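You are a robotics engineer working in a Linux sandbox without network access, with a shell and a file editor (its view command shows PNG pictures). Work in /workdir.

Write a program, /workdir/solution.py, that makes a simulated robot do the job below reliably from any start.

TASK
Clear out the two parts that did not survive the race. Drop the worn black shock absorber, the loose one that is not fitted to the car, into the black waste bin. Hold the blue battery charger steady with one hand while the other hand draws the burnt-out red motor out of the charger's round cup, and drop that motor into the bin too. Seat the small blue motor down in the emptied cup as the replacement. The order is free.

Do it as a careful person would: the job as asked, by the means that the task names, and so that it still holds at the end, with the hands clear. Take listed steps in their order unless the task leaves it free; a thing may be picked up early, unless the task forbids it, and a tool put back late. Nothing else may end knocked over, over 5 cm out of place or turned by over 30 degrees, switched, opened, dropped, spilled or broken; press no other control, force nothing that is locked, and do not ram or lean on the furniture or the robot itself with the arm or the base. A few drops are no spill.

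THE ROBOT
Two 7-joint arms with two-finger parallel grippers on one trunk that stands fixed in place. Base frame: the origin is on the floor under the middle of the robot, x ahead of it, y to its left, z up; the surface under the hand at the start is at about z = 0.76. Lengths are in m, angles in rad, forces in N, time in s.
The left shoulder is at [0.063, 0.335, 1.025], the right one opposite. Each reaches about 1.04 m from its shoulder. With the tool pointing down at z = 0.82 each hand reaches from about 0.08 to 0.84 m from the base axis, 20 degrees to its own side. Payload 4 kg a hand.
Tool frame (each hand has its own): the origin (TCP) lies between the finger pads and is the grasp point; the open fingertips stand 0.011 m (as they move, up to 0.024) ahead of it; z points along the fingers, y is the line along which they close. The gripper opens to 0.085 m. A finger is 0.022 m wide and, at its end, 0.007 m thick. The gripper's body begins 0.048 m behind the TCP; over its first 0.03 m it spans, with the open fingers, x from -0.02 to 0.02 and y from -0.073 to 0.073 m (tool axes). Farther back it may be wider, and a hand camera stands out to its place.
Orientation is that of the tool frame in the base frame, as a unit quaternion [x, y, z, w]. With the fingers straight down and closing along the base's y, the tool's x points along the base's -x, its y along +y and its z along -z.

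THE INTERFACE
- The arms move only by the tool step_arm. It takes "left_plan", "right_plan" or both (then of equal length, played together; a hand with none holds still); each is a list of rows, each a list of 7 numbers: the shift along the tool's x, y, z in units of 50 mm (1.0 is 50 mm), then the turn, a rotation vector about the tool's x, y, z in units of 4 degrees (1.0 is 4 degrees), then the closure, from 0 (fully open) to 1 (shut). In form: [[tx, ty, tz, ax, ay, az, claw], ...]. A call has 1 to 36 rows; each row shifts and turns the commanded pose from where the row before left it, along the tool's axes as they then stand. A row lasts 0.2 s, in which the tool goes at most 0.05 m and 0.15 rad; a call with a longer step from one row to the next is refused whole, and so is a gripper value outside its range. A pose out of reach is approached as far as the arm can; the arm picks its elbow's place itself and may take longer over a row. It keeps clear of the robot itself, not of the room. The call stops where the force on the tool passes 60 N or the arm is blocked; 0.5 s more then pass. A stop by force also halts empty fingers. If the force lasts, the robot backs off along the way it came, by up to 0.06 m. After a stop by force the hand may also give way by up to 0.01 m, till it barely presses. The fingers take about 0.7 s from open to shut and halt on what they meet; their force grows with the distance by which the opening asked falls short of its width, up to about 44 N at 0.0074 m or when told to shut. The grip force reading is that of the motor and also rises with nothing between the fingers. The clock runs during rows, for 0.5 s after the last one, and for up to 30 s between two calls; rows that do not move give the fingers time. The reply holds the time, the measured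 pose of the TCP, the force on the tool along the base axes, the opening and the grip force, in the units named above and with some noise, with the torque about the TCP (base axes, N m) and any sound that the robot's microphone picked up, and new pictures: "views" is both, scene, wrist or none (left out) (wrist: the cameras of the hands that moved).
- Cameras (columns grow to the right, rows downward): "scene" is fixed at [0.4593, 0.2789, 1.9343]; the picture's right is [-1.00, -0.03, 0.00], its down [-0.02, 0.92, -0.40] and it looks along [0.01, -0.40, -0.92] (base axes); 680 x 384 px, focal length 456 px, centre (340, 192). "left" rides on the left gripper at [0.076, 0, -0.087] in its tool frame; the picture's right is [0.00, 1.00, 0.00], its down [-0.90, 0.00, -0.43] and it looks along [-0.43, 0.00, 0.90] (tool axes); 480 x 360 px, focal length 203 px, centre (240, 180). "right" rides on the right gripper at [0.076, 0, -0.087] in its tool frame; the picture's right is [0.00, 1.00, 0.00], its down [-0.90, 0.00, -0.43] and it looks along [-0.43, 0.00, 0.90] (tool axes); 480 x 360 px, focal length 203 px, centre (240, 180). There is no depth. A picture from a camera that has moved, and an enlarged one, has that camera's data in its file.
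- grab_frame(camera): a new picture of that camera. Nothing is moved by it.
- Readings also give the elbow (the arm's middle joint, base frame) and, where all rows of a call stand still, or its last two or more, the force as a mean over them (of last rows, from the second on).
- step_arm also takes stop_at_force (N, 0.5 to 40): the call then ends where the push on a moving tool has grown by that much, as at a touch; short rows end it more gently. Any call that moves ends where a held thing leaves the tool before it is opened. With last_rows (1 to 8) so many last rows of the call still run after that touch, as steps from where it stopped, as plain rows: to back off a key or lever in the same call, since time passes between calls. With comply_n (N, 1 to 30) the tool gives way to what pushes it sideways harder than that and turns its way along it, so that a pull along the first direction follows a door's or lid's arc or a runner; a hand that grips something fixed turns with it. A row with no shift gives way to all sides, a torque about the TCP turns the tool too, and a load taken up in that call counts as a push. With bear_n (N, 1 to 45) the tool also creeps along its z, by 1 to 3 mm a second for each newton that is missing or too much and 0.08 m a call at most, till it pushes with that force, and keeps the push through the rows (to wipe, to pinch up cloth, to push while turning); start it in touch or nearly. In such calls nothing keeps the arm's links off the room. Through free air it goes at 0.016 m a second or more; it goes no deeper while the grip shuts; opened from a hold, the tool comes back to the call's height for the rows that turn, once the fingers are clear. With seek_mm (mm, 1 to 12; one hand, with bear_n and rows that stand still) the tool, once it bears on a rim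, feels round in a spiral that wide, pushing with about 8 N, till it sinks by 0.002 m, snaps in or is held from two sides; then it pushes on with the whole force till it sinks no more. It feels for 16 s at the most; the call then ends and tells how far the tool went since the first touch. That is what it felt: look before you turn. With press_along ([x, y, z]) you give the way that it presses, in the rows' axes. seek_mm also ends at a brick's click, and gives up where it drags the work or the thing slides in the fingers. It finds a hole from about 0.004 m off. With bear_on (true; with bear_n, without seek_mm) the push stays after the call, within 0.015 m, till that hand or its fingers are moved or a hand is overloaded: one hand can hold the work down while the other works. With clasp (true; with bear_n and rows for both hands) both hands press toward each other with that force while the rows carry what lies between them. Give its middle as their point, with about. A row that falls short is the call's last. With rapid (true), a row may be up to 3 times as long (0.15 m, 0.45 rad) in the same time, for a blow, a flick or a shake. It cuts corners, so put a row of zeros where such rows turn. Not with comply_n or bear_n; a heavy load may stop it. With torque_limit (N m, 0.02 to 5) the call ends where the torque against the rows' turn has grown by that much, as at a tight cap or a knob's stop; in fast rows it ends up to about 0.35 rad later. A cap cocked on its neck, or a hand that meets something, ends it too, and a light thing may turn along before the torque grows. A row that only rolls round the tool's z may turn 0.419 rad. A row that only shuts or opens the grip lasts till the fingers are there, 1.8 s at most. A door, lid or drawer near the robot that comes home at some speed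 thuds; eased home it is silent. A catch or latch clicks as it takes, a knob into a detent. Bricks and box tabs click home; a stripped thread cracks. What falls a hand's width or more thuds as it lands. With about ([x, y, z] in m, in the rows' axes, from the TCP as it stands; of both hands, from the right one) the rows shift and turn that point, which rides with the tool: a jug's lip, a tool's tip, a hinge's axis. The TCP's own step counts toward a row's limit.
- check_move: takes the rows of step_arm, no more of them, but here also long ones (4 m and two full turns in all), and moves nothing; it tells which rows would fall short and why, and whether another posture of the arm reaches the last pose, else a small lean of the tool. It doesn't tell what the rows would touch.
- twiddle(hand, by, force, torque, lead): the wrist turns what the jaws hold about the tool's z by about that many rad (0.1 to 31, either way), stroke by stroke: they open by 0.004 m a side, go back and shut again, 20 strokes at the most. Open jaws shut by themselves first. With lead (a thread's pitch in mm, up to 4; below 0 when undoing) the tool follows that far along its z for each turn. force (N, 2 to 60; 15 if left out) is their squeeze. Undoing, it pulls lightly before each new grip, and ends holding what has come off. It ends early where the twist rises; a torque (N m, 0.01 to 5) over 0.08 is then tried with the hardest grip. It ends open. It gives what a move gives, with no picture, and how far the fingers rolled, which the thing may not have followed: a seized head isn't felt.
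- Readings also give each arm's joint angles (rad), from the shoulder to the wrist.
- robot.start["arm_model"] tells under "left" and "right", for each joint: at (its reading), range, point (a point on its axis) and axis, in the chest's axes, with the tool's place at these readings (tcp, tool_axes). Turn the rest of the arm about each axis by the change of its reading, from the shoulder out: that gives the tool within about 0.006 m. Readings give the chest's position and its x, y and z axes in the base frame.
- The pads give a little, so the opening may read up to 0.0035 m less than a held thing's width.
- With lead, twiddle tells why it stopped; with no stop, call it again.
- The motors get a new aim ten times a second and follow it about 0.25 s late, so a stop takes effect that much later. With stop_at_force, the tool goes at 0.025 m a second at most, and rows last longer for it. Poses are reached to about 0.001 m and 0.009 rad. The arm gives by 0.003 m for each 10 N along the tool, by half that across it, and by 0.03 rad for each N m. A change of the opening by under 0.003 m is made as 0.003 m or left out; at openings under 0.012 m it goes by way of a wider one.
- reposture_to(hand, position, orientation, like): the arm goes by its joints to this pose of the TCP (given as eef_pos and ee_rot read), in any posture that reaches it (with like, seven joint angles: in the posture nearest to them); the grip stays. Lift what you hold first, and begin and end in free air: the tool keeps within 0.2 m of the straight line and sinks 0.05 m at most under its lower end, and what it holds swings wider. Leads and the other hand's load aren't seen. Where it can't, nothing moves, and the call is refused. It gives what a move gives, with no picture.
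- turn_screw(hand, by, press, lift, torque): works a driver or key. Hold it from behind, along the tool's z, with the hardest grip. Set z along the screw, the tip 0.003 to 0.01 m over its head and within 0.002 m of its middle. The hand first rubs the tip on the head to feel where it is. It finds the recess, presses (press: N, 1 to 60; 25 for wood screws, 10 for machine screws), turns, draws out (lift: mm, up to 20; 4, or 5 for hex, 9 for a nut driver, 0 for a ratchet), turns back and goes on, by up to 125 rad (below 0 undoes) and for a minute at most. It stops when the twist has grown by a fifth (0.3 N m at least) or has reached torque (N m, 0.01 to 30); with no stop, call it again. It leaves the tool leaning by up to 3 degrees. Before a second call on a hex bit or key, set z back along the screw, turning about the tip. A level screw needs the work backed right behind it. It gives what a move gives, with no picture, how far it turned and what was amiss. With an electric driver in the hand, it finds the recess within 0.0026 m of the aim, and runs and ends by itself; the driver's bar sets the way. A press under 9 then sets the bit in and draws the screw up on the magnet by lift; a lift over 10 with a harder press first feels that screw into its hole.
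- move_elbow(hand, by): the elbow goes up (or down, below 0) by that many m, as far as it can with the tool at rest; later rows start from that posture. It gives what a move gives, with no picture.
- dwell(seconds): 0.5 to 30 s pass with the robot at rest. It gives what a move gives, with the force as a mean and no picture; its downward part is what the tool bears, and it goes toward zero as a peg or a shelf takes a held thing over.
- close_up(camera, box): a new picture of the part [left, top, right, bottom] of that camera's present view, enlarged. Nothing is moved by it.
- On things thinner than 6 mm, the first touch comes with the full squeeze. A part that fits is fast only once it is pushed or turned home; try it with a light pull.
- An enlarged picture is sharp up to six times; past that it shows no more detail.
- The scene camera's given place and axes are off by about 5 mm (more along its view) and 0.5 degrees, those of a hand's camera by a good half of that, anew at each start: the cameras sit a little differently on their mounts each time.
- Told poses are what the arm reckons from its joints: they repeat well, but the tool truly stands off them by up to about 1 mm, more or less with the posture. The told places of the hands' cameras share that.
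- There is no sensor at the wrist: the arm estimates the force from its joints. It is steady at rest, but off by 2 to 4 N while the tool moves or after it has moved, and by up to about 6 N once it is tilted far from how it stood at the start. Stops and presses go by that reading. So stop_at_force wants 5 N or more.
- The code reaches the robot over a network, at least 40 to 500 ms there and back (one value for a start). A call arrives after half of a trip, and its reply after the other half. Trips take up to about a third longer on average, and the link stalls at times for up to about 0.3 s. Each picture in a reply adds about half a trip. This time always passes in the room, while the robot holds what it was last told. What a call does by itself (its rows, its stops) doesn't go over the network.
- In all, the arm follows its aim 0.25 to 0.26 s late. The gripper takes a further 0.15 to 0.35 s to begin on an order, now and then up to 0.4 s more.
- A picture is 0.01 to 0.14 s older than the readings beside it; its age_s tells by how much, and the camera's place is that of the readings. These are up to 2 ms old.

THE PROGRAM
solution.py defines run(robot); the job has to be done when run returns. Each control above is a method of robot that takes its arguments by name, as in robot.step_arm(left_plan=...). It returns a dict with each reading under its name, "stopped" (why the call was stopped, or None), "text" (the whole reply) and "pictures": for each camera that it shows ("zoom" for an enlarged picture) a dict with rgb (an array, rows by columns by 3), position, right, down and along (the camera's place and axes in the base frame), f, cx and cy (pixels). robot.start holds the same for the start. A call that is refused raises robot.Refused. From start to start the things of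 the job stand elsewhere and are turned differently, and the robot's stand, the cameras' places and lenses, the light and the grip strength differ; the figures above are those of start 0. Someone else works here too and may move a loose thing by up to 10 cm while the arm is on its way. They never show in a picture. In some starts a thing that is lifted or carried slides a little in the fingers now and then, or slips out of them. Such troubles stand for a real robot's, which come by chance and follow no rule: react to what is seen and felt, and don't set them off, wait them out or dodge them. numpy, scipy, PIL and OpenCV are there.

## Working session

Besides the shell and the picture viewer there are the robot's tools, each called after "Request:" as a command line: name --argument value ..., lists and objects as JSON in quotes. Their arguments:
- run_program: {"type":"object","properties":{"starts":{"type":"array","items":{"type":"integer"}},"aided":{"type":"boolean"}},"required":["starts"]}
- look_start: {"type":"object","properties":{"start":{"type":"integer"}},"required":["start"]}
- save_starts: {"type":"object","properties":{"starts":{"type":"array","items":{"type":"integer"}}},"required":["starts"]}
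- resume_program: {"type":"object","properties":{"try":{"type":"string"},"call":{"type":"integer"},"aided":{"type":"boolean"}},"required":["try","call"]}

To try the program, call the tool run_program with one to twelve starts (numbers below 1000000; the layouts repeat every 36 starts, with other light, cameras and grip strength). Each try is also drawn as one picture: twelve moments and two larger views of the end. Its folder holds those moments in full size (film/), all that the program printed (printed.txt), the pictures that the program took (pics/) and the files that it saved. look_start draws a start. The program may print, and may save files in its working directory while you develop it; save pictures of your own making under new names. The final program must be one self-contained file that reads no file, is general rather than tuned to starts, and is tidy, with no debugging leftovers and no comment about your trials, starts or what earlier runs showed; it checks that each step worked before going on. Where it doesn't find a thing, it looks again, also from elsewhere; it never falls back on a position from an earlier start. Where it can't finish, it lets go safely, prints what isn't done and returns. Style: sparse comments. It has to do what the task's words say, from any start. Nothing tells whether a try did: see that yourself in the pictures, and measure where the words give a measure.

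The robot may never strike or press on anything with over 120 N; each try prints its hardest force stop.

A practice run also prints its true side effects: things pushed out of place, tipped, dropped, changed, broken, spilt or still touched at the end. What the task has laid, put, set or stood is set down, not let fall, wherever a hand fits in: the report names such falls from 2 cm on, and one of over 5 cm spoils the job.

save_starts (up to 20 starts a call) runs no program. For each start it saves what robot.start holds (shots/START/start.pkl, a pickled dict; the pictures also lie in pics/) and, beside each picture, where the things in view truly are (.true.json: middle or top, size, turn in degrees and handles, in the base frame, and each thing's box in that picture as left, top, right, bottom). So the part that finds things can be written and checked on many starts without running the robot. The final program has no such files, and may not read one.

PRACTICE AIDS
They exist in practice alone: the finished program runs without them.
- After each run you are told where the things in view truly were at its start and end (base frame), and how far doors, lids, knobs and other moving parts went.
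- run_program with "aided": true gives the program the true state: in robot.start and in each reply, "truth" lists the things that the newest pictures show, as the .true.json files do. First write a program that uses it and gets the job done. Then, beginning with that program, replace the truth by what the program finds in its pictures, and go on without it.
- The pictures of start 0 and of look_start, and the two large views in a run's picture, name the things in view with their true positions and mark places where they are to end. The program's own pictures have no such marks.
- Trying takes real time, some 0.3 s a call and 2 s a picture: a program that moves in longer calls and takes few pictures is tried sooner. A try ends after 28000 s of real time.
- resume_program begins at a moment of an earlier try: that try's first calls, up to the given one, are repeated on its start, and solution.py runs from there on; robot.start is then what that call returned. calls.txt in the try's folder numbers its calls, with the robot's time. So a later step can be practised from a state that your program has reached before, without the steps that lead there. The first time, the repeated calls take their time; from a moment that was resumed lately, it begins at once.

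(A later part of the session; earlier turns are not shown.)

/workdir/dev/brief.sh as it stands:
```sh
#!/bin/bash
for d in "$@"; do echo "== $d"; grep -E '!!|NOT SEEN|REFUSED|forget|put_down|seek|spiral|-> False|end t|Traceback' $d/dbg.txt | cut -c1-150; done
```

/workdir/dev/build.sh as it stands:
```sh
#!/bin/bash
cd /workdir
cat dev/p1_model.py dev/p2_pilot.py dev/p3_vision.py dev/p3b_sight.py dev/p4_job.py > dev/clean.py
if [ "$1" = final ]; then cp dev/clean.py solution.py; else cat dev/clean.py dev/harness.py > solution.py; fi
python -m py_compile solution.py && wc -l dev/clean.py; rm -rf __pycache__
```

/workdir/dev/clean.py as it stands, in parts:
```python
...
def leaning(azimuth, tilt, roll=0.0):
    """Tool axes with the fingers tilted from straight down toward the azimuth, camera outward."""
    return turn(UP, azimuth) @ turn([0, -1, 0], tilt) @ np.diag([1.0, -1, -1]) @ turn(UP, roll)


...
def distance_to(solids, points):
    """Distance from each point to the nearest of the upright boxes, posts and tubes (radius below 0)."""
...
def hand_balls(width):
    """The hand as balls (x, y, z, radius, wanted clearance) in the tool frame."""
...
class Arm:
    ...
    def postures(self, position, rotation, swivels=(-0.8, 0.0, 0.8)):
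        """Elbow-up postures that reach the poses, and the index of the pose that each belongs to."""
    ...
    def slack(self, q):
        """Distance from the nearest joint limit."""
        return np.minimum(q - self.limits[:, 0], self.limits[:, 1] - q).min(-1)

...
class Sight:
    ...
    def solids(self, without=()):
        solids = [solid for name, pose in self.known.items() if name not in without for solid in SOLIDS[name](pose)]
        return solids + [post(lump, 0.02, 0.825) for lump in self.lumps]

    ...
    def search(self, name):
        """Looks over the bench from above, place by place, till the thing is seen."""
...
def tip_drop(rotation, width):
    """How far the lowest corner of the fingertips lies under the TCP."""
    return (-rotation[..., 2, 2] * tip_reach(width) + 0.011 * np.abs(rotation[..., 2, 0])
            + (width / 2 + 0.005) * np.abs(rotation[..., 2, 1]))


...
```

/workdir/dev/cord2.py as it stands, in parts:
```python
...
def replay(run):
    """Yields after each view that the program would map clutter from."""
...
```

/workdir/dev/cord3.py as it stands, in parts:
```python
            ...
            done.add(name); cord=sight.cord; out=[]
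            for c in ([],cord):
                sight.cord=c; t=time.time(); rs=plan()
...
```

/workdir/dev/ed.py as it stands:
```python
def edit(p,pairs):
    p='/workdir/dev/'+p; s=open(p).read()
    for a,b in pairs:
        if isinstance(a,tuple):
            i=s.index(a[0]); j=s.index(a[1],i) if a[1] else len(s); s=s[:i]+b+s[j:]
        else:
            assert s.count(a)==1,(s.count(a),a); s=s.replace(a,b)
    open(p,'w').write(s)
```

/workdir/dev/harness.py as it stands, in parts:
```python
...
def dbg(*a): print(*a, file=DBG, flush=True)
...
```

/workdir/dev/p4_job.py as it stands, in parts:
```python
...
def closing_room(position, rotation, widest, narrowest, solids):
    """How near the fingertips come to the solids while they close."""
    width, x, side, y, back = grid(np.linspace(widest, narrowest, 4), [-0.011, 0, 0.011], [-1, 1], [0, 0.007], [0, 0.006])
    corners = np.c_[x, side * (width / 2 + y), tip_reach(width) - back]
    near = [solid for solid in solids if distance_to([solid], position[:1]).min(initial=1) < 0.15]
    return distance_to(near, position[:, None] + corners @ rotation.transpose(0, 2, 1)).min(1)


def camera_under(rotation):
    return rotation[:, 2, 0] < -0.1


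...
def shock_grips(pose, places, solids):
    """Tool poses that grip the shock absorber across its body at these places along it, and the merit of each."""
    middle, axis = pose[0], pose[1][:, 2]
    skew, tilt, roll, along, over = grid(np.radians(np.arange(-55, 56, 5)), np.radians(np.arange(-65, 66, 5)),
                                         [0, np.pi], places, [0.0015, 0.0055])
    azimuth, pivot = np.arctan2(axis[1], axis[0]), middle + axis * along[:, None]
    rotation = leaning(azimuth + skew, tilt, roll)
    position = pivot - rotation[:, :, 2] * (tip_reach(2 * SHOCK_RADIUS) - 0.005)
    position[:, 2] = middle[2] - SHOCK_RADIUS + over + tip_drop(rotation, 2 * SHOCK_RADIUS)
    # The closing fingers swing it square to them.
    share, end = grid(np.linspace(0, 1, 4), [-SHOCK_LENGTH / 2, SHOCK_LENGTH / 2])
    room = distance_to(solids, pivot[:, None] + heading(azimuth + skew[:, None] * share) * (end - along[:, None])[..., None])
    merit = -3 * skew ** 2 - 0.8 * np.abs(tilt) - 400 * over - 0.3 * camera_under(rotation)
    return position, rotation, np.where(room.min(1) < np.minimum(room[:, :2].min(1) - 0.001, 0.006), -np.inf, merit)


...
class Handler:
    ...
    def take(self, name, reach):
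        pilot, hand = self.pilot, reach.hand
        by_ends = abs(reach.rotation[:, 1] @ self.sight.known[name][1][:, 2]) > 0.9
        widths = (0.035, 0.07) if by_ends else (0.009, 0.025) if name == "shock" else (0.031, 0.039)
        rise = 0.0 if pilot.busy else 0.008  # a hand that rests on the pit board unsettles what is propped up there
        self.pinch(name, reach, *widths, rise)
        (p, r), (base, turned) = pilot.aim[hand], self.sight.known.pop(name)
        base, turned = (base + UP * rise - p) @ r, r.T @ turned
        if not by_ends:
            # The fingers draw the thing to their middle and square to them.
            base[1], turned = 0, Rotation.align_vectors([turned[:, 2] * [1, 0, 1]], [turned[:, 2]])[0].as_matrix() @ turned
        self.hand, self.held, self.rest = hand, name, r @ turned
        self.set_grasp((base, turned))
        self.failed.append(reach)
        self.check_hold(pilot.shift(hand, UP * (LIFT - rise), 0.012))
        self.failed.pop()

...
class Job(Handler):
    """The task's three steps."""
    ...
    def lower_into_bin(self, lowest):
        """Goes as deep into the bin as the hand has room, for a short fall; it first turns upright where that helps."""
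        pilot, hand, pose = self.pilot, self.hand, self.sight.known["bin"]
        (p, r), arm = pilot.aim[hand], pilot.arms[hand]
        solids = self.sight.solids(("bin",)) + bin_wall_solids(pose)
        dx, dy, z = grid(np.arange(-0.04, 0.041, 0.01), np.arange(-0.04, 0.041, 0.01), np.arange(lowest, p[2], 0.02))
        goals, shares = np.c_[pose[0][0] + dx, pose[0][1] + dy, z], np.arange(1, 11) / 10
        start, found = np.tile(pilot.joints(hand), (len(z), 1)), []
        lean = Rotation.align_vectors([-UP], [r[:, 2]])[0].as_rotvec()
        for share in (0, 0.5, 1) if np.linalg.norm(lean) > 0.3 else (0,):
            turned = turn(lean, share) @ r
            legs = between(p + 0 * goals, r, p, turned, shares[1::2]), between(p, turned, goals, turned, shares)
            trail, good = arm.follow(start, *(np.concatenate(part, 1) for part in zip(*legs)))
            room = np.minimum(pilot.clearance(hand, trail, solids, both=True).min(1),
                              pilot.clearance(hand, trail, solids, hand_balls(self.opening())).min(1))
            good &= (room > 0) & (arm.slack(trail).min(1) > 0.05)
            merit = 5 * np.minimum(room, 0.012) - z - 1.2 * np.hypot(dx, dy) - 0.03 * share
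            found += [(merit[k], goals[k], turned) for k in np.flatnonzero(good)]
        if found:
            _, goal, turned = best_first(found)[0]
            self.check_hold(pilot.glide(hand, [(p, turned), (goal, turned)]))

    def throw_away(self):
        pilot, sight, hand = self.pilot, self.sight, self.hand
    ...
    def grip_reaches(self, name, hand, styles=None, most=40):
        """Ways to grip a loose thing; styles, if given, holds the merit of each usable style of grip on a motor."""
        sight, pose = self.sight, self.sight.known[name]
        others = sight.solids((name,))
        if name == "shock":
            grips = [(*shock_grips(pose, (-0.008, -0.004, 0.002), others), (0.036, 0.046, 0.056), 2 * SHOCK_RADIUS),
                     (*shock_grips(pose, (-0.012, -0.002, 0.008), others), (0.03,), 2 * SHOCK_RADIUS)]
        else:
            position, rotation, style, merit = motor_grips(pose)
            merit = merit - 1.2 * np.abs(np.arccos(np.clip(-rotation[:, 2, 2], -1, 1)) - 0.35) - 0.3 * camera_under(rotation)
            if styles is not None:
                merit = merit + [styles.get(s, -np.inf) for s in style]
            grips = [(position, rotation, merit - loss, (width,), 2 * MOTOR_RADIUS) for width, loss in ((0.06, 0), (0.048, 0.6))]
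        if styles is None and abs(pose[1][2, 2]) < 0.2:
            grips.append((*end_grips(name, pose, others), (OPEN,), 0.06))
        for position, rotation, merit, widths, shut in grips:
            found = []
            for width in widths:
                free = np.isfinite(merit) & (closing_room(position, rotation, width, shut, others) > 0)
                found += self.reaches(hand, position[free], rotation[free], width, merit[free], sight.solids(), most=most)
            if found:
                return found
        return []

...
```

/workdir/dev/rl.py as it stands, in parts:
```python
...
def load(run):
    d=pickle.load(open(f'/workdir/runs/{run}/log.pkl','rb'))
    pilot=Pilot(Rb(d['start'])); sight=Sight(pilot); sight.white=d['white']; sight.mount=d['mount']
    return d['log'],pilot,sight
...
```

```bash
cd /workdir/runs; cp ../dev/final_052.py ../solution.py; ../dev/brief.sh 065* 056_start900016 056_start900025; for d in 065*; do echo $d $(grep -A1 pinch $d/dbg.txt | grep -o 'width.*\|pinch.*m-*[0-9.]*' | sed 's/\[.*\]//; s/pinch//; s/width/=/' | tr '\n' ' '); done; python ../dev/cal.py /workdir/v/x.png 0.93 -0.03 065_start900023 065_start900059 065_start900095 065_start900131 065_start900167
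```

```text
== 065_start900003
    forget shock pic18
end t 199.4 cpu 49
== 065_start900008
end t 192.5 cpu 49
== 065_start900023
 NOT SEEN blue pic4
    forget shock pic19
end t 204.3 cpu 52
== 065_start900031
    forget shock pic16
end t 206.0 cpu 42
== 065_start900059
 NOT SEEN blue pic4
    forget shock pic19
end t 216.6 cpu 52
== 065_start900095
 NOT SEEN blue pic4
    forget shock pic19
   !! Trouble the grip missed the shock absorber
   NOT SEEN shock pic39
    forget shock pic39
   !! Trouble the grip missed the shock absorber
end t 269.8 cpu 61
== 065_start900131
    forget shock pic18
end t 183.8 cpu 46
== 065_start900167
 NOT SEEN blue pic4
    forget shock pic19
    NOT SEEN shock pic21
   !! Upset the blue motor was moved
end t 229.2 cpu 57
== 056_start900016
   !! Upset the blue motor slipped out of the fingers
  !! Upset the blue motor slipped out of the fingers
   !! Upset the blue motor was moved
end t 292.5 cpu 62
== 056_start900025
 NOT SEEN blue pic4
    forget shock pic19
  !! Upset the shock absorber slipped out of the fingers
end t 245.0 cpu 51
065_start900003 l az-103 t5v w22 m6.1 = 0.0040 r az110 t20 w60 m1.6 = 0.0353 r az67 t30 w36 m0.1 = 0.0161 l az-10 t20 w60 m2.6 = 0.0357
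065_start900008 r az0 t0 w22 m1.4 = 0.0040 l az-80 t25 w60 m1.0 = 0.0352 r az0 t0 w56 m-2.1 = 0.0160 r az0 t0 w60 m2.0 = 0.0356
065_start900023 l az-107 t5v w22 m6.2 = 0.0041 r az110 t20 w60 m1.6 = 0.0351 r az44 t45 w36 m-1.4 = 0.0164 l az20 t40 w60 m1.8 = 0.0356
065_start900031 l az-106 t5v w22 m6.3 = 0.0040 r az120 t20 w60 m1.6 = 0.0356 r az51 t40 w46 m-0.7 = 0.0160 l az30 t20 w60 m2.6 = 0.0352
065_start900059 l az-107 t5v w22 m6.0 = 0.0041 r az110 t20 w60 m1.6 = 0.0351 r az-9 t40 w85 m-3.5 = 0.0612 l az0 t25 w60 m2.5 = 0.0351
065_start900095 l az-107 t5v w22 m6.0 = 0.0039 r az110 t20 w60 m1.6 = 0.0351 r az44 t45 w30 m-3.2 l az10 t25 w60 m2.4 = 0.0355 r az33 t25 w56 m-3.9 r az-5 t40 w36 m-1.9 = 0.0160
065_start900131 l az-107 t5v w22 m6.2 = 0.0040 r az90 t20 w60 m1.6 = 0.0357 r az42 t45 w46 m-1.9 = 0.0161 l az10 t25 w60 m2.4 = 0.0357
065_start900167 l az-107 t5v w22 m6.0 = 0.0040 r az100 t20 w60 m1.6 = 0.0357 r az41 t45 w46 m-1.7 = 0.0160 l az10 t25 w60 m2.4 l az-70 t55 w60 m0.2 = 0.0353
```

View /workdir/v/x.png

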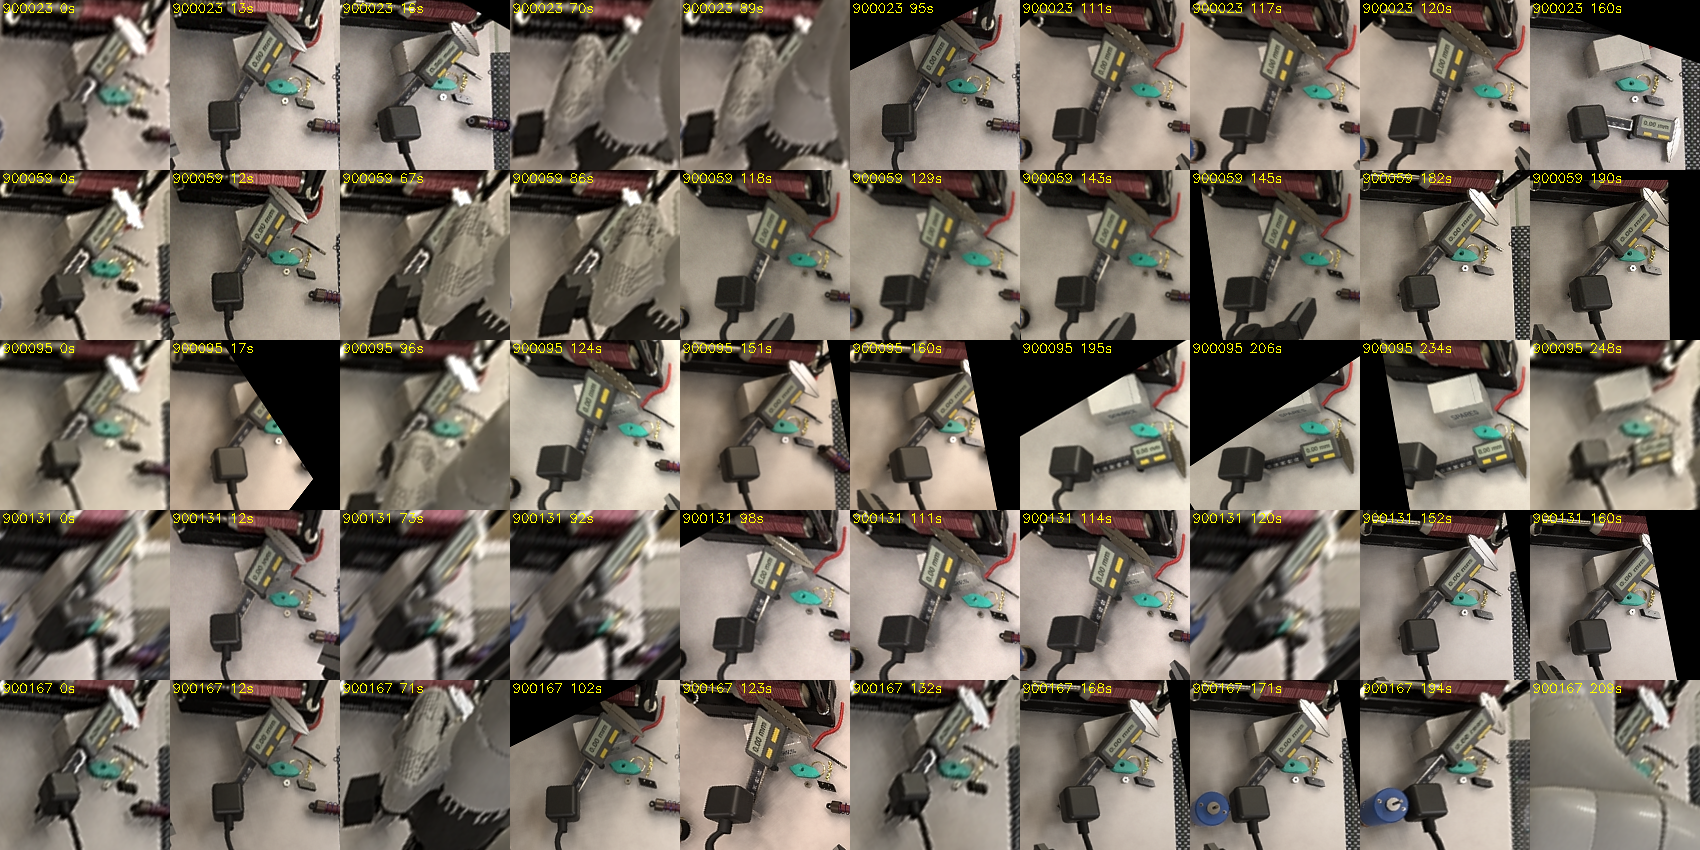

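```bash
cd /workdir/runs; grep -n -A32 'discard shock' 065_start900095/dbg.txt | head -36 | cut -c1-190; grep -A26 'seat_blue' 065_start900095/dbg.txt | tail -8 | cut -c1-190;  grep -A22 'discard shock' 065_start900095/dbg.txt | tail -20 | cut -c1-190; echo; grep -A22 'discard shock' 065_start900023/dbg.txt | cut -c1-150 | tail -12; python - <<'E'
import pickle,numpy as np,cv2
L=pickle.load(open('065_start900095/log.pkl','rb'))['log']
ims=[cv2.resize(np.ascontiguousarray(l['pic']['rgb'][...,::-1]),(480,360)) for l in L if l['n'] in (23,24,25,26,27,39,41,42)]
cv2.imwrite('/workdir/v/x.png',np.vstack([np.hstack(ims[:4]),np.hstack(ims[4:])]))
E
```

```text
37:discard shock t=95
38- pick_up shock t=95
39-  close_in shock t=95
40-   search shock t=95
41-    forget shock pic19
42-    look_down_on [0.896 -0.146 0.793] t=95
43-     -> left
44-    = shock pic22 [0.884 -0.128 0.781] ax[-0.15 -0.99 0.00]
45-    lumps 5 [0.872 0.000 0.795] [0.888 0.012 0.795] cords 51
46-   come_to r [0.876 -0.124 0.804] az41 t40 w30 m-3.6 t=102
47-    park left t=108
48-   = shock pic24 [0.883 -0.127 0.781] ax[-0.19 -0.98 0.00]
49-   lumps 6 [0.876 -0.008 0.795] [0.888 0.012 0.795] cords 53
50-   come_to r [0.876 -0.125 0.804] az44 t45 w30 m-3.2 t=118
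51-  pinch r [0.876 -0.125 0.804] az44 t45 w30 m-3.2 t=124
52-   # step_arm 132.3 ['stopped in row 3 (right hand): the held thing left the tool; the commanded pose is now the measured one']
53-   !! Trouble the grip missed the shock absorber
54-seat_blue  t=136
55- pick_up blue t=136
56-  close_in blue t=136
57-   come_to l [0.853 0.105 0.822] az10 t25 w60 m2.3 t=136
58-   = blue pic28 [0.857 0.106 0.800] ax[0.00 0.00 1.00]
59-   lumps 10 [0.872 -0.012 0.795] [0.936 0.012 0.795] cords 54
60-   come_to l [0.853 0.106 0.822] az10 t25 w60 m2.4 t=151
61-  pinch l [0.853 0.106 0.822] az10 t25 w60 m2.4 t=158
62-   -> width 0.0355
63- hover  t=167
64-  carry  t=167
65-   -> [0.557 -0.012 0.911] tilt 25
66- lower_into_cup  t=172
67-  in_hand  t=172
68-   -> pic32 moved [-0.8 -1.0 1.8] [0.562 -0.011 0.888] ax[0.00 -0.00 1.00]
69-  = charger pic33 [0.600 0.037 0.800] yaw-107
--
75:discard shock t=181
76- pick_up shock t=181
 = charger pic35 [0.601 0.037 0.800] yaw-107
 = blue pic36 [0.565 -0.010 0.827] ax[0.00 0.00 1.00]
discard shock t=181
 pick_up shock t=181
  close_in shock t=181
   come_to r [0.876 -0.125 0.804] az44 t45 w30 m-5.2 t=181
   NOT SEEN shock pic39
   search shock t=186
 pick_up shock t=217
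  close_in shock t=217
   come_to r [0.852 -0.169 0.797] az33 t25 w56 m-5.9 t=217
   = shock pic48 [0.856 -0.184 0.773] ax[-0.83 -0.55 0.00]
   come_to r [0.842 -0.183 0.792] az-6 t40 w36 m-2.0 t=220
    park left t=225
   = shock pic50 [0.856 -0.183 0.773] ax[-0.82 -0.57 0.00]
   come_to r [0.842 -0.183 0.792] az-5 t40 w36 m-1.9 t=234
  pinch r [0.842 -0.183 0.792] az-5 t40 w36 m-1.9 t=238
   -> width 0.0160
 throw_away  t=247
  carry  t=247
   -> [0.370 -0.281 1.100] tilt 15
  = bin pic54 [0.370 -0.283 0.760] yaw0
  lower_into_bin  t=256
   -> [0.370 -0.293 0.950]
  # step_arm 261.8 ['heard: thud']
  = bin pic55 [0.371 -0.283 0.760] yaw0
park right t=267
end t 269.8 cpu 61

   = shock pic24 [0.882 -0.129 0.781] ax[-0.19 -0.98 -0.00]
   lumps 7 [0.872 -0.008 0.795] [0.888 0.012 0.795] cords 55
   come_to r [0.874 -0.131 0.800] az44 t45 w36 m-1.4 t=111
  pinch r [0.874 -0.131 0.800] az44 t45 w36 m-1.4 t=117
   -> width 0.0164
 throw_away  t=127
  carry  t=127
   -> [0.370 -0.280 1.100] tilt 0
  = bin pic28 [0.370 -0.282 0.760] yaw0
  lower_into_bin  t=135
   -> [0.370 -0.282 0.970]
  # step_arm 139.8 ['heard: thud']
```

View /workdir/v/x.png

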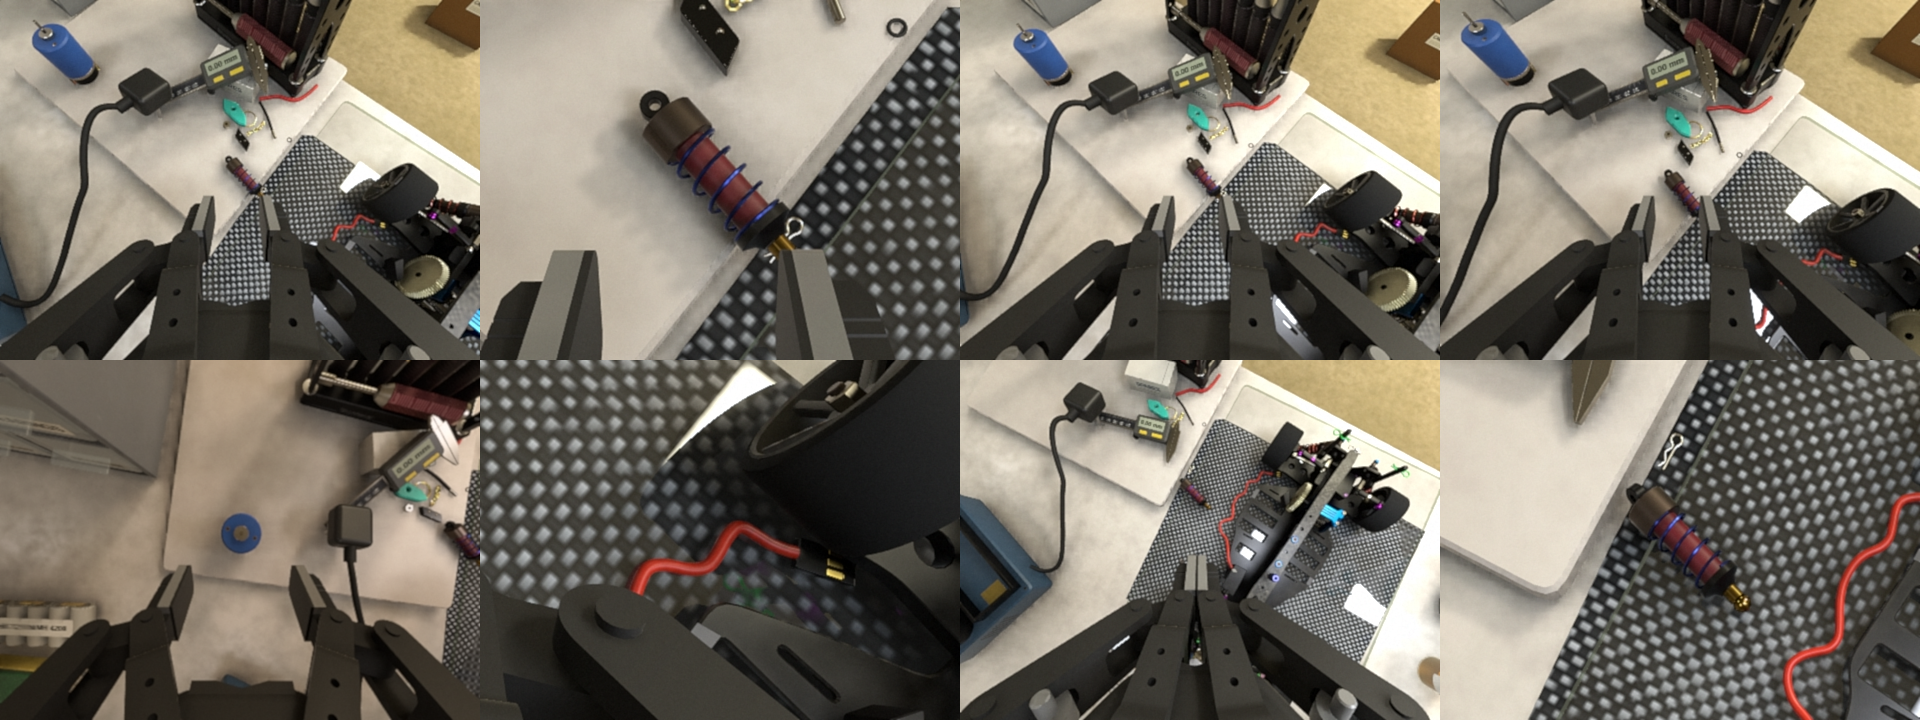

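```bash
cd /workdir/runs; python - <<'E'
import glob,re,numpy as np,collections
exec(open('/workdir/dev/clean.py').read())
rows=[]
for f in sorted(glob.glob('0[2-6]*/dbg.txt')):
    L=open(f).read().split('\n'); last=None; name=None
    for i,l in enumerate(L):
        m=re.search(r'= (shock|red|blue) pic\d+ \[(.*?)\] ax\[(.*?)\]',l)
        if m and m[1]=='shock': last=np.array(m[2].split(),float)
        m=re.search(r'close_in (\w+)',l)
        if m: name=m[1]
        m=re.search(r'pinch (\w) \[(.*?)\] az(\S+) t(\d+)v? w(\d+) m(\S+)',l)
        if m and (name=='shock' or m[5]=='85'):
            p=np.array(m[2].split(),float); t=np.radians(float(m[4]))
            over=p[2]-tip_drop(leaning(0.0,t),0.016)-(last[2]-0.008) if name=='shock' else 0
            nxt=' '.join(L[i+1:i+5]); res='moved' if 'was moved' in nxt else 'miss' if 'missed' in nxt else 'slip@lift' if 'slipped' in ' '.join(L[i+1:i+4]) and 'carry' not in ' '.join(L[i+1:i+4]) else 'ok'
            kind='ends-'+name if m[5]=='85' else ('high' if over>0.0037 else 'low')+(' t>=35' if t>0.6 else ' t<35')
            rows.append((kind,res)); 
            if kind[:3]!='low' or res=='miss': print(f[:-8],kind,m[0][6:],res)
print(sorted(collections.Counter(rows).items()))
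E
```

```text
023_start31 low t<35 r [0.754 -0.094 0.788] az67 t20 w56 m0.0 miss
024_start15 low t<35 r [0.770 -0.103 0.788] az24 t30 w56 m-0.4 miss
026_start31 high t>=35 l [0.758 -0.096 0.792] az-80 t35 w30 m-1.0 ok
027_start15 high t<35 r [0.756 -0.103 0.792] az24 t25 w30 m-1.5 miss
027_start15 high t<35 r [0.762 -0.107 0.792] az41 t25 w30 m-4.6 miss
027_start15 high t<35 r [0.720 -0.106 0.791] az1 t5v w36 m-0.5 ok
028_start1 ends-shock l [0.831 -0.077 0.799] az-8 t35 w85 m-1.3 ok
028_start2 ends-shock l [0.833 -0.027 0.798] az-9 t30 w85 m-1.4 ok
028_start7 ends-shock l [0.881 -0.029 0.798] az-9 t40 w85 m-1.4 ok
029_start123 high t<35 r [0.728 -0.103 0.791] az-2 t5 w36 m-0.4 ok
034_start155 high t>=35 r [0.877 -0.077 0.804] az51 t40 w36 m-2.8 ok
065_start900059 ends-shock r [0.880 -0.127 0.798] az-9 t40 w85 m-3.5 ok
065_start900095 high t>=35 r [0.876 -0.125 0.804] az44 t45 w30 m-3.2 miss
065_start900095 high t<35 r [0.852 -0.169 0.797] az33 t25 w56 m-3.9 miss
[(('ends-shock', 'ok'), 4), (('high t<35', 'miss'), 3), (('high t<35', 'ok'), 2), (('high t>=35', 'miss'), 1), (('high t>=35', 'ok'), 2), (('low t<35', 'miss'), 2), (('low t<35', 'ok'), 26), (('low t<35', 'slip@lift'), 5), (('low t>=35', 'ok'), 49), (('low t>=35', 'slip@lift'), 1)]
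```

```bash
cd /workdir/dev; cat > /tmp/e4.py <<'E'
from ed import edit
edit('p4_job.py',[
('- 400 * over - 0.3 * camera_under(rotation)','- 1000 * (over - 0.001) - 0.3 * camera_under(rotation)'),
('''        for position, rotation, merit, widths, shut in grips:
            found = []
''','''        found = []
        for position, rotation, merit, widths, shut in grips:
'''),
('''            if found:
                return found
        return []

    def waste''','''            if any(reach.merit > -3 for reach in found):
                break
        return found

    def waste'''),
("  # a hand that rests on the pit board unsettles what is propped up there","  # the fingertips are not to rest on the bench"),
])
E
PYTHONPATH=. python /tmp/e4.py; ./build.sh; cp final_052.py ../solution.py; sed -i 's/for c in (\[\],cord):/for c in (cord,):/; s/,out\[0\],.|.,out\[1\] if out\[0\]!=out\[1\] else .=.,/,out[0],/; s/^        if .blue. in sight.known and .blue. not in done.*$//' cord3.py; (python cord3.py $(cd ../runs; ls -d 065* 056* ) > /tmp/a.txt 2>&1 &  python cord3.py $(cd ../runs; ls -d 034* 033_start14[0-6]) > /tmp/b.txt 2>&1; wait); cat /tmp/a.txt /tmp/b.txt
```

```text
1905 dev/clean.py
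763619(23) shock r az  -9 t40  w85 m -5.4 room -13 2.7s
900010(10) shock r az  57 t35  w36 m -0.2 room  86 2.5s
900013(13) shock r az  41 t40  w46 m -2.0 room  40 3.4s
900016(16) shock r az  57 t30  w56 m  0.3 room  70 2.4s
900021(21) shock r az  52 t30  w56 m  0.1 room -14 3.1s
900023(23) shock r az  -9 t40  w85 m -2.9 room  21 2.9s
900025(25) shock r az  47 t40  w36 m -1.5 room  69 2.8s
900035(35) shock l az  -8 t60  w85 m -2.6 room  21 2.3s
900003( 3) shock r az  66 t30  w36 m  0.1 room  67 3.7s
900008( 8) shock r az   0 t 0  w56 m -2.2 room  20 8.2s
900023(23) shock r az  -9 t40  w85 m -2.8 room  17 3.1s
900031(31) shock r az  56 t35  w36 m -0.8 room  69 2.5s
900059(23) shock r az  -8 t40  w85 m -5.1 room -10 3.2s
900095(23) shock r az  -9 t40  w85 m -3.1 room  -9 2.7s
900131(23) shock r az  42 t45  w46 m -1.9 room  35 2.8s
900167(23) shock r az  -9 t40  w85 m -3.1 room -12 3.1s
 140(32) shock r az  57 t35  w36 m -0.4 room  99 2.5s
 141(33) shock l az -68 t40  w36 m -0.6 room  99 2.3s
 142(34) shock l az -68 t45  w36 m -0.8 room  65 2.6s
 143(35) shock l az  -9 t60  w85 m -2.7 room  27 2.3s
 144( 0) shock r az  62 t35  w56 m -1.3 room  99 3.5s
 145( 1) shock r az  62 t30  w46 m  0.2 room  99 2.5s
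 146( 2) shock l az -68 t40  w36 m -0.7 room  99 2.8s
 148( 4) shock r az  46 t40  w36 m -1.4 room  74 2.5s
 150( 6) shock r az  52 t35  w56 m -0.2 room  25 2.1s
 152( 8) shock r az   0 t 0  w56 m -2.2 room  -8 7.9s
 153( 9) shock r az  51 t35  w56 m -0.3 room  99 2.1s
 154(10) shock r az  62 t35  w36 m -0.3 room  85 2.0s
 155(11) shock r az  47 t40  w36 m -1.2 room  44 2.9s
 157(13) shock l az  -8 t40  w85 m -2.0 room  19 3.0s
 159(15) shock none 0.8s
 161(17) shock l az   0 t 0  w56 m -0.0 room  41 8.5s
 167(23) shock l az  -8 t50  w85 m -2.2 room  23 2.7s
 179(35) shock l az  -9 t60  w85 m -2.7 room  20 2.6s
 207(27) shock r az  47 t40  w36 m -1.1 room  73 2.0s
```

```bash
cd /workdir/dev; cat > cord5.py <<'E'
import sys,time; sys.path.insert(0,'/workdir/dev')
from cord2 import *
for run in sys.argv[1:]:
    for l,pilot,sight,dt in replay(run):
        if not('shock' in sight.known and 'red' not in sight.known): continue
        job=Job.__new__(Job); job.pilot,job.sight,job.failed=pilot,sight,[]
        pose=sight.known['shock']; others=sight.solids(('shock',)); S=sight.solids()
        p,r,m=shock_grips(pose,(-0.008,-0.004,0.002),others)
        z=r[:,:,2]; az=np.degrees(np.arctan2(z[:,1],z[:,0])); t=np.degrees(np.arccos(-z[:,2]))
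        low=p[:,2]-tip_drop(r,0.016)<pose[0][2]-0.005
        q,idx=pilot.arms['right'].postures(p,r,(-1,-.5,0,.5,1)); ok=np.zeros(len(p),bool); ok[idx[pilot.arms['right'].slack(q)>0.12]]=True
        print(run,np.round(pose[0],3),np.round(pose[1][:,2],2))
        for k in np.flatnonzero(ok&low&(az>15)&(t<53)&(r[:,2,0]>0)):
            out=[]
            for w in (0.036,0.046):
                b=hand_balls(w); c=p[k]+b[:,:3]@r[k].T
                d=np.array([distance_to([s],c)-b[:,3]-b[:,4] for s in S]); i,j=np.unravel_index(d.argmin(),d.shape)
                out.append(f"w{w*1000:.0f} {d.min()*1000:5.1f} s{i}/{S[i][7]:.3f} b{j} cl{closing_room(p[k:k+1],r[k:k+1],w,0.016,others)[0]*1000:.1f}")
            print(f"  az{az[k]:.0f} t{t[k]:.0f} m{m[k]:.1f}",*out)
        break
E
python cord5.py 065_start900023 | head -40
```

```text
065_start900023 [ 0.886 -0.126  0.781] [-0.15 -0.99 -0.  ]
  az26 t50 m-inf w36  -4.6 s57/0.788 b1 cl1.5 w46  -2.0 s57/0.788 b1 cl1.5
  az26 t50 m-inf w36  -3.5 s57/0.788 b1 cl1.5 w46   0.6 s58/0.784 b1 cl1.5
  az26 t50 m-inf w36  -0.9 s53/0.789 b13 cl1.5 w46   1.6 s58/0.784 b1 cl1.5
  az26 t45 m-inf w36  -3.8 s57/0.788 b1 cl1.5 w46  -1.7 s57/0.788 b1 cl1.5
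  az26 t45 m-inf w36  -3.5 s57/0.788 b1 cl1.5 w46   1.4 s58/0.784 b1 cl1.5
  az26 t45 m-inf w36  -1.7 s53/0.789 b13 cl1.5 w46   2.3 s58/0.784 b1 cl1.5
  az26 t40 m-inf w36  -3.2 s57/0.788 b1 cl1.5 w46  -1.3 s57/0.788 b1 cl1.5
  az26 t40 m-inf w36  -3.1 s57/0.788 b1 cl1.5 w46   1.8 s57/0.788 b1 cl1.5
  az26 t40 m-inf w36  -2.5 s53/0.789 b13 cl1.5 w46   2.1 s53/0.789 b13 cl1.5
  az26 t35 m-inf w36  -3.2 s57/0.788 b0 cl1.5 w46  -0.8 s57/0.788 b1 cl1.5
  az26 t35 m-inf w36  -2.6 s57/0.788 b1 cl1.5 w46   1.8 s57/0.788 b0 cl1.5
  az26 t35 m-inf w36  -3.3 s53/0.789 b13 cl1.5 w46   1.6 s53/0.789 b13 cl1.5
  az26 t30 m-inf w36  -3.5 s57/0.788 b0 cl1.5 w46  -0.4 s57/0.788 b1 cl1.5
  az26 t30 m-inf w36  -2.7 s57/0.788 b0 cl1.5 w46   1.7 s57/0.788 b0 cl1.5
  az26 t30 m-inf w36  -3.5 s53/0.789 b13 cl1.5 w46   1.3 s53/0.789 b13 cl1.5
  az26 t25 m-inf w36  -3.7 s57/0.788 b0 cl1.5 w46  -0.4 s57/0.788 b0 cl1.5
  az26 t25 m-inf w36  -2.8 s57/0.788 b0 cl1.5 w46   1.7 s57/0.788 b0 cl1.5
  az26 t25 m-inf w36  -3.7 s53/0.789 b13 cl1.5 w46   1.1 s53/0.789 b13 cl1.5
  az31 t50 m-inf w36  -4.6 s57/0.788 b1 cl1.5 w46  -0.8 s57/0.788 b1 cl1.5
  az31 t50 m-inf w36  -2.7 s57/0.788 b1 cl1.5 w46   2.0 s58/0.784 b1 cl1.5
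  az31 t50 m-inf w36  -0.2 s58/0.784 b1 cl1.5 w46   2.8 s58/0.784 b1 cl1.5
  az31 t45 m-inf w36  -3.8 s57/0.788 b1 cl1.5 w46  -0.6 s57/0.788 b1 cl1.5
  az31 t45 m-inf w36  -2.8 s57/0.788 b1 cl1.5 w46   2.4 s57/0.788 b1 cl1.5
  az31 t45 m-inf w36  -0.7 s53/0.789 b13 cl1.5 w46   3.4 s58/0.784 b1 cl1.5
  az31 t40 m-inf w36  -3.2 s57/0.788 b1 cl1.5 w46  -0.3 s57/0.788 b1 cl1.5
  az31 t40 m-inf w36  -2.5 s57/0.788 b1 cl1.5 w46   2.5 s57/0.788 b1 cl1.5
  az31 t40 m-inf w36  -1.3 s53/0.789 b13 cl1.5 w46   3.4 s53/0.789 b13 cl1.5
  az31 t35 m-inf w36  -2.7 s57/0.788 b1 cl1.5 w46   0.1 s57/0.788 b1 cl1.5
  az31 t35 m-inf w36  -2.2 s57/0.788 b1 cl1.5 w46   2.7 s57/0.788 b1 cl1.5
  az31 t35 m-inf w36  -1.8 s53/0.789 b13 cl1.5 w46   3.0 s53/0.789 b13 cl1.5
  az31 t30 m-inf w36  -2.2 s57/0.788 b1 cl1.5 w46   0.5 s57/0.788 b1 cl1.5
  az31 t30 m-inf w36  -1.9 s57/0.788 b1 cl1.5 w46   2.9 s57/0.788 b1 cl1.5
  az31 t30 m-inf w36  -2.0 s53/0.789 b13 cl1.5 w46   2.7 s53/0.789 b13 cl1.5
  az31 t25 m-inf w36  -1.9 s57/0.788 b1 cl1.5 w46   0.8 s57/0.788 b1 cl1.5
  az31 t25 m-inf w36  -1.6 s57/0.788 b1 cl1.5 w46   3.0 s57/0.788 b0 cl1.5
  az31 t25 m-inf w36  -2.2 s53/0.789 b13 cl1.5 w46   2.5 s53/0.789 b13 cl1.5
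  az36 t50 m-inf w36  -3.8 s57/0.788 b1 cl1.5 w46   0.6 s57/0.788 b1 cl1.5
  az36 t50 m-inf w36  -1.7 s57/0.788 b1 cl1.5 w46   3.3 s57/0.788 b1 cl1.5
  az36 t50 m-inf w36   1.1 s58/0.784 b1 cl1.5 w46   4.4 s58/0.784 b1 cl1.5/workdir/dev/cord5.py:9: RuntimeWarning: invalid value encountered in arccos
  z=r[:,:,2]; az=np.degrees(np.arctan2(z[:,1],z[:,0])); t=np.degrees(np.arccos(-z[:,2]))
Exception ignored on flushing sys.stdout:
BrokenPipeError: [Errno 32] Broken pipe
```

```bash
cd /workdir/dev; cat > /tmp/e5.py <<'E'
from ed import edit
edit('p4_job.py',[
('''    return position, rotation, np.where(room.min(1) < np.minimum(room[:, :2].min(1) - 0.001, 0.006), -np.inf, merit)
''','''    lack = np.maximum(np.minimum(room[:, :2].min(1) - 0.001, 0.006) - room.min(1), 0)
    return position, rotation, np.where(lack > 0.004, -np.inf, merit - 200 * lack)
'''),
])
E
PYTHONPATH=. python /tmp/e5.py; ./build.sh; cp final_052.py ../solution.py; (python cord3.py $(cd ../runs; ls -d 065* 056* ) > /tmp/a.txt 2>&1 &  python cord3.py $(cd ../runs; ls -d 034* 030_start131 033_start14[0-6]) > /tmp/b.txt 2>&1; wait); cat /tmp/a.txt /tmp/b.txt
```

```text
1906 dev/clean.py
763619(23) shock r az  41 t45  w46 m -2.3 room  20 2.9s
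900010(10) shock r az  57 t35  w36 m -0.2 room  86 2.9s
900013(13) shock r az  41 t40  w46 m -2.0 room  40 3.8s
900016(16) shock r az  57 t30  w56 m  0.3 room  70 2.8s
900021(21) shock r az  52 t30  w56 m  0.1 room -14 3.7s
900023(23) shock r az  41 t45  w46 m -2.2 room  63 3.2s
900025(25) shock r az  47 t40  w36 m -1.5 room  69 3.6s
900035(35) shock l az  -8 t60  w85 m -2.6 room  21 2.8s
900003( 3) shock r az  66 t30  w36 m  0.1 room  67 4.2s
900008( 8) shock r az   0 t 0  w56 m -2.2 room  20 9.3s
900023(23) shock r az  41 t45  w46 m -2.0 room  62 3.0s
900031(31) shock r az  56 t35  w36 m -0.8 room  69 3.0s
900059(23) shock r az  42 t45  w46 m -1.8 room  23 3.2s
900095(23) shock r az  41 t45  w46 m -2.2 room   5 3.0s
900131(23) shock r az  42 t45  w46 m -1.9 room  35 3.6s
900167(23) shock r az  41 t45  w46 m -1.8 room  17 3.4s
 131(23) shock r az  42 t45  w46 m -2.1 room  73 2.8s
 140(32) shock r az  57 t35  w36 m -0.4 room  99 3.0s
 141(33) shock l az -68 t40  w36 m -0.6 room  99 2.7s
 142(34) shock l az -68 t45  w36 m -0.8 room  65 3.1s
 143(35) shock l az  -9 t60  w85 m -2.7 room  27 2.8s
 144( 0) shock r az  62 t35  w56 m -1.3 room  99 4.1s
 145( 1) shock r az  62 t30  w46 m  0.2 room  99 3.1s
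 146( 2) shock l az -68 t40  w36 m -0.7 room  99 3.0s
 148( 4) shock r az  46 t40  w36 m -1.4 room  74 2.8s
 150( 6) shock r az  52 t35  w56 m -0.2 room  25 2.4s
 152( 8) shock r az   0 t 0  w56 m -2.2 room  -8 9.1s
 153( 9) shock r az  51 t35  w56 m -0.3 room  99 2.3s
 154(10) shock r az  62 t35  w36 m -0.3 room  85 2.4s
 155(11) shock r az  47 t40  w36 m -1.2 room  44 3.5s
 157(13) shock l az  -8 t40  w85 m -2.0 room  19 3.3s
 159(15) shock none 0.8s
 161(17) shock l az   0 t 0  w56 m -0.0 room  41 10.2s
 167(23) shock l az  -8 t50  w85 m -2.2 room  23 2.8s
 179(35) shock l az  -9 t60  w85 m -2.7 room  20 2.8s
 207(27) shock r az  47 t40  w36 m -1.1 room  73 2.3s
```

```bash
cd /workdir; dev/build.sh final; cp solution.py dev/final_066.py; wc -l solution.py; python -c "import ast;ast.parse(open('solution.py').read())"; grep -n -i "debug\|dbg\|pickle\|open(\|truth\|trial\|layout\|run 0" solution.py; python -m pyflakes solution.py 2>&1 | head; ls runs | tail -5
```

```text
1906 dev/clean.py
1906 solution.py
python3.13: No module named pyflakes
065_start900031
065_start900059
065_start900095
065_start900131
065_start900167
```

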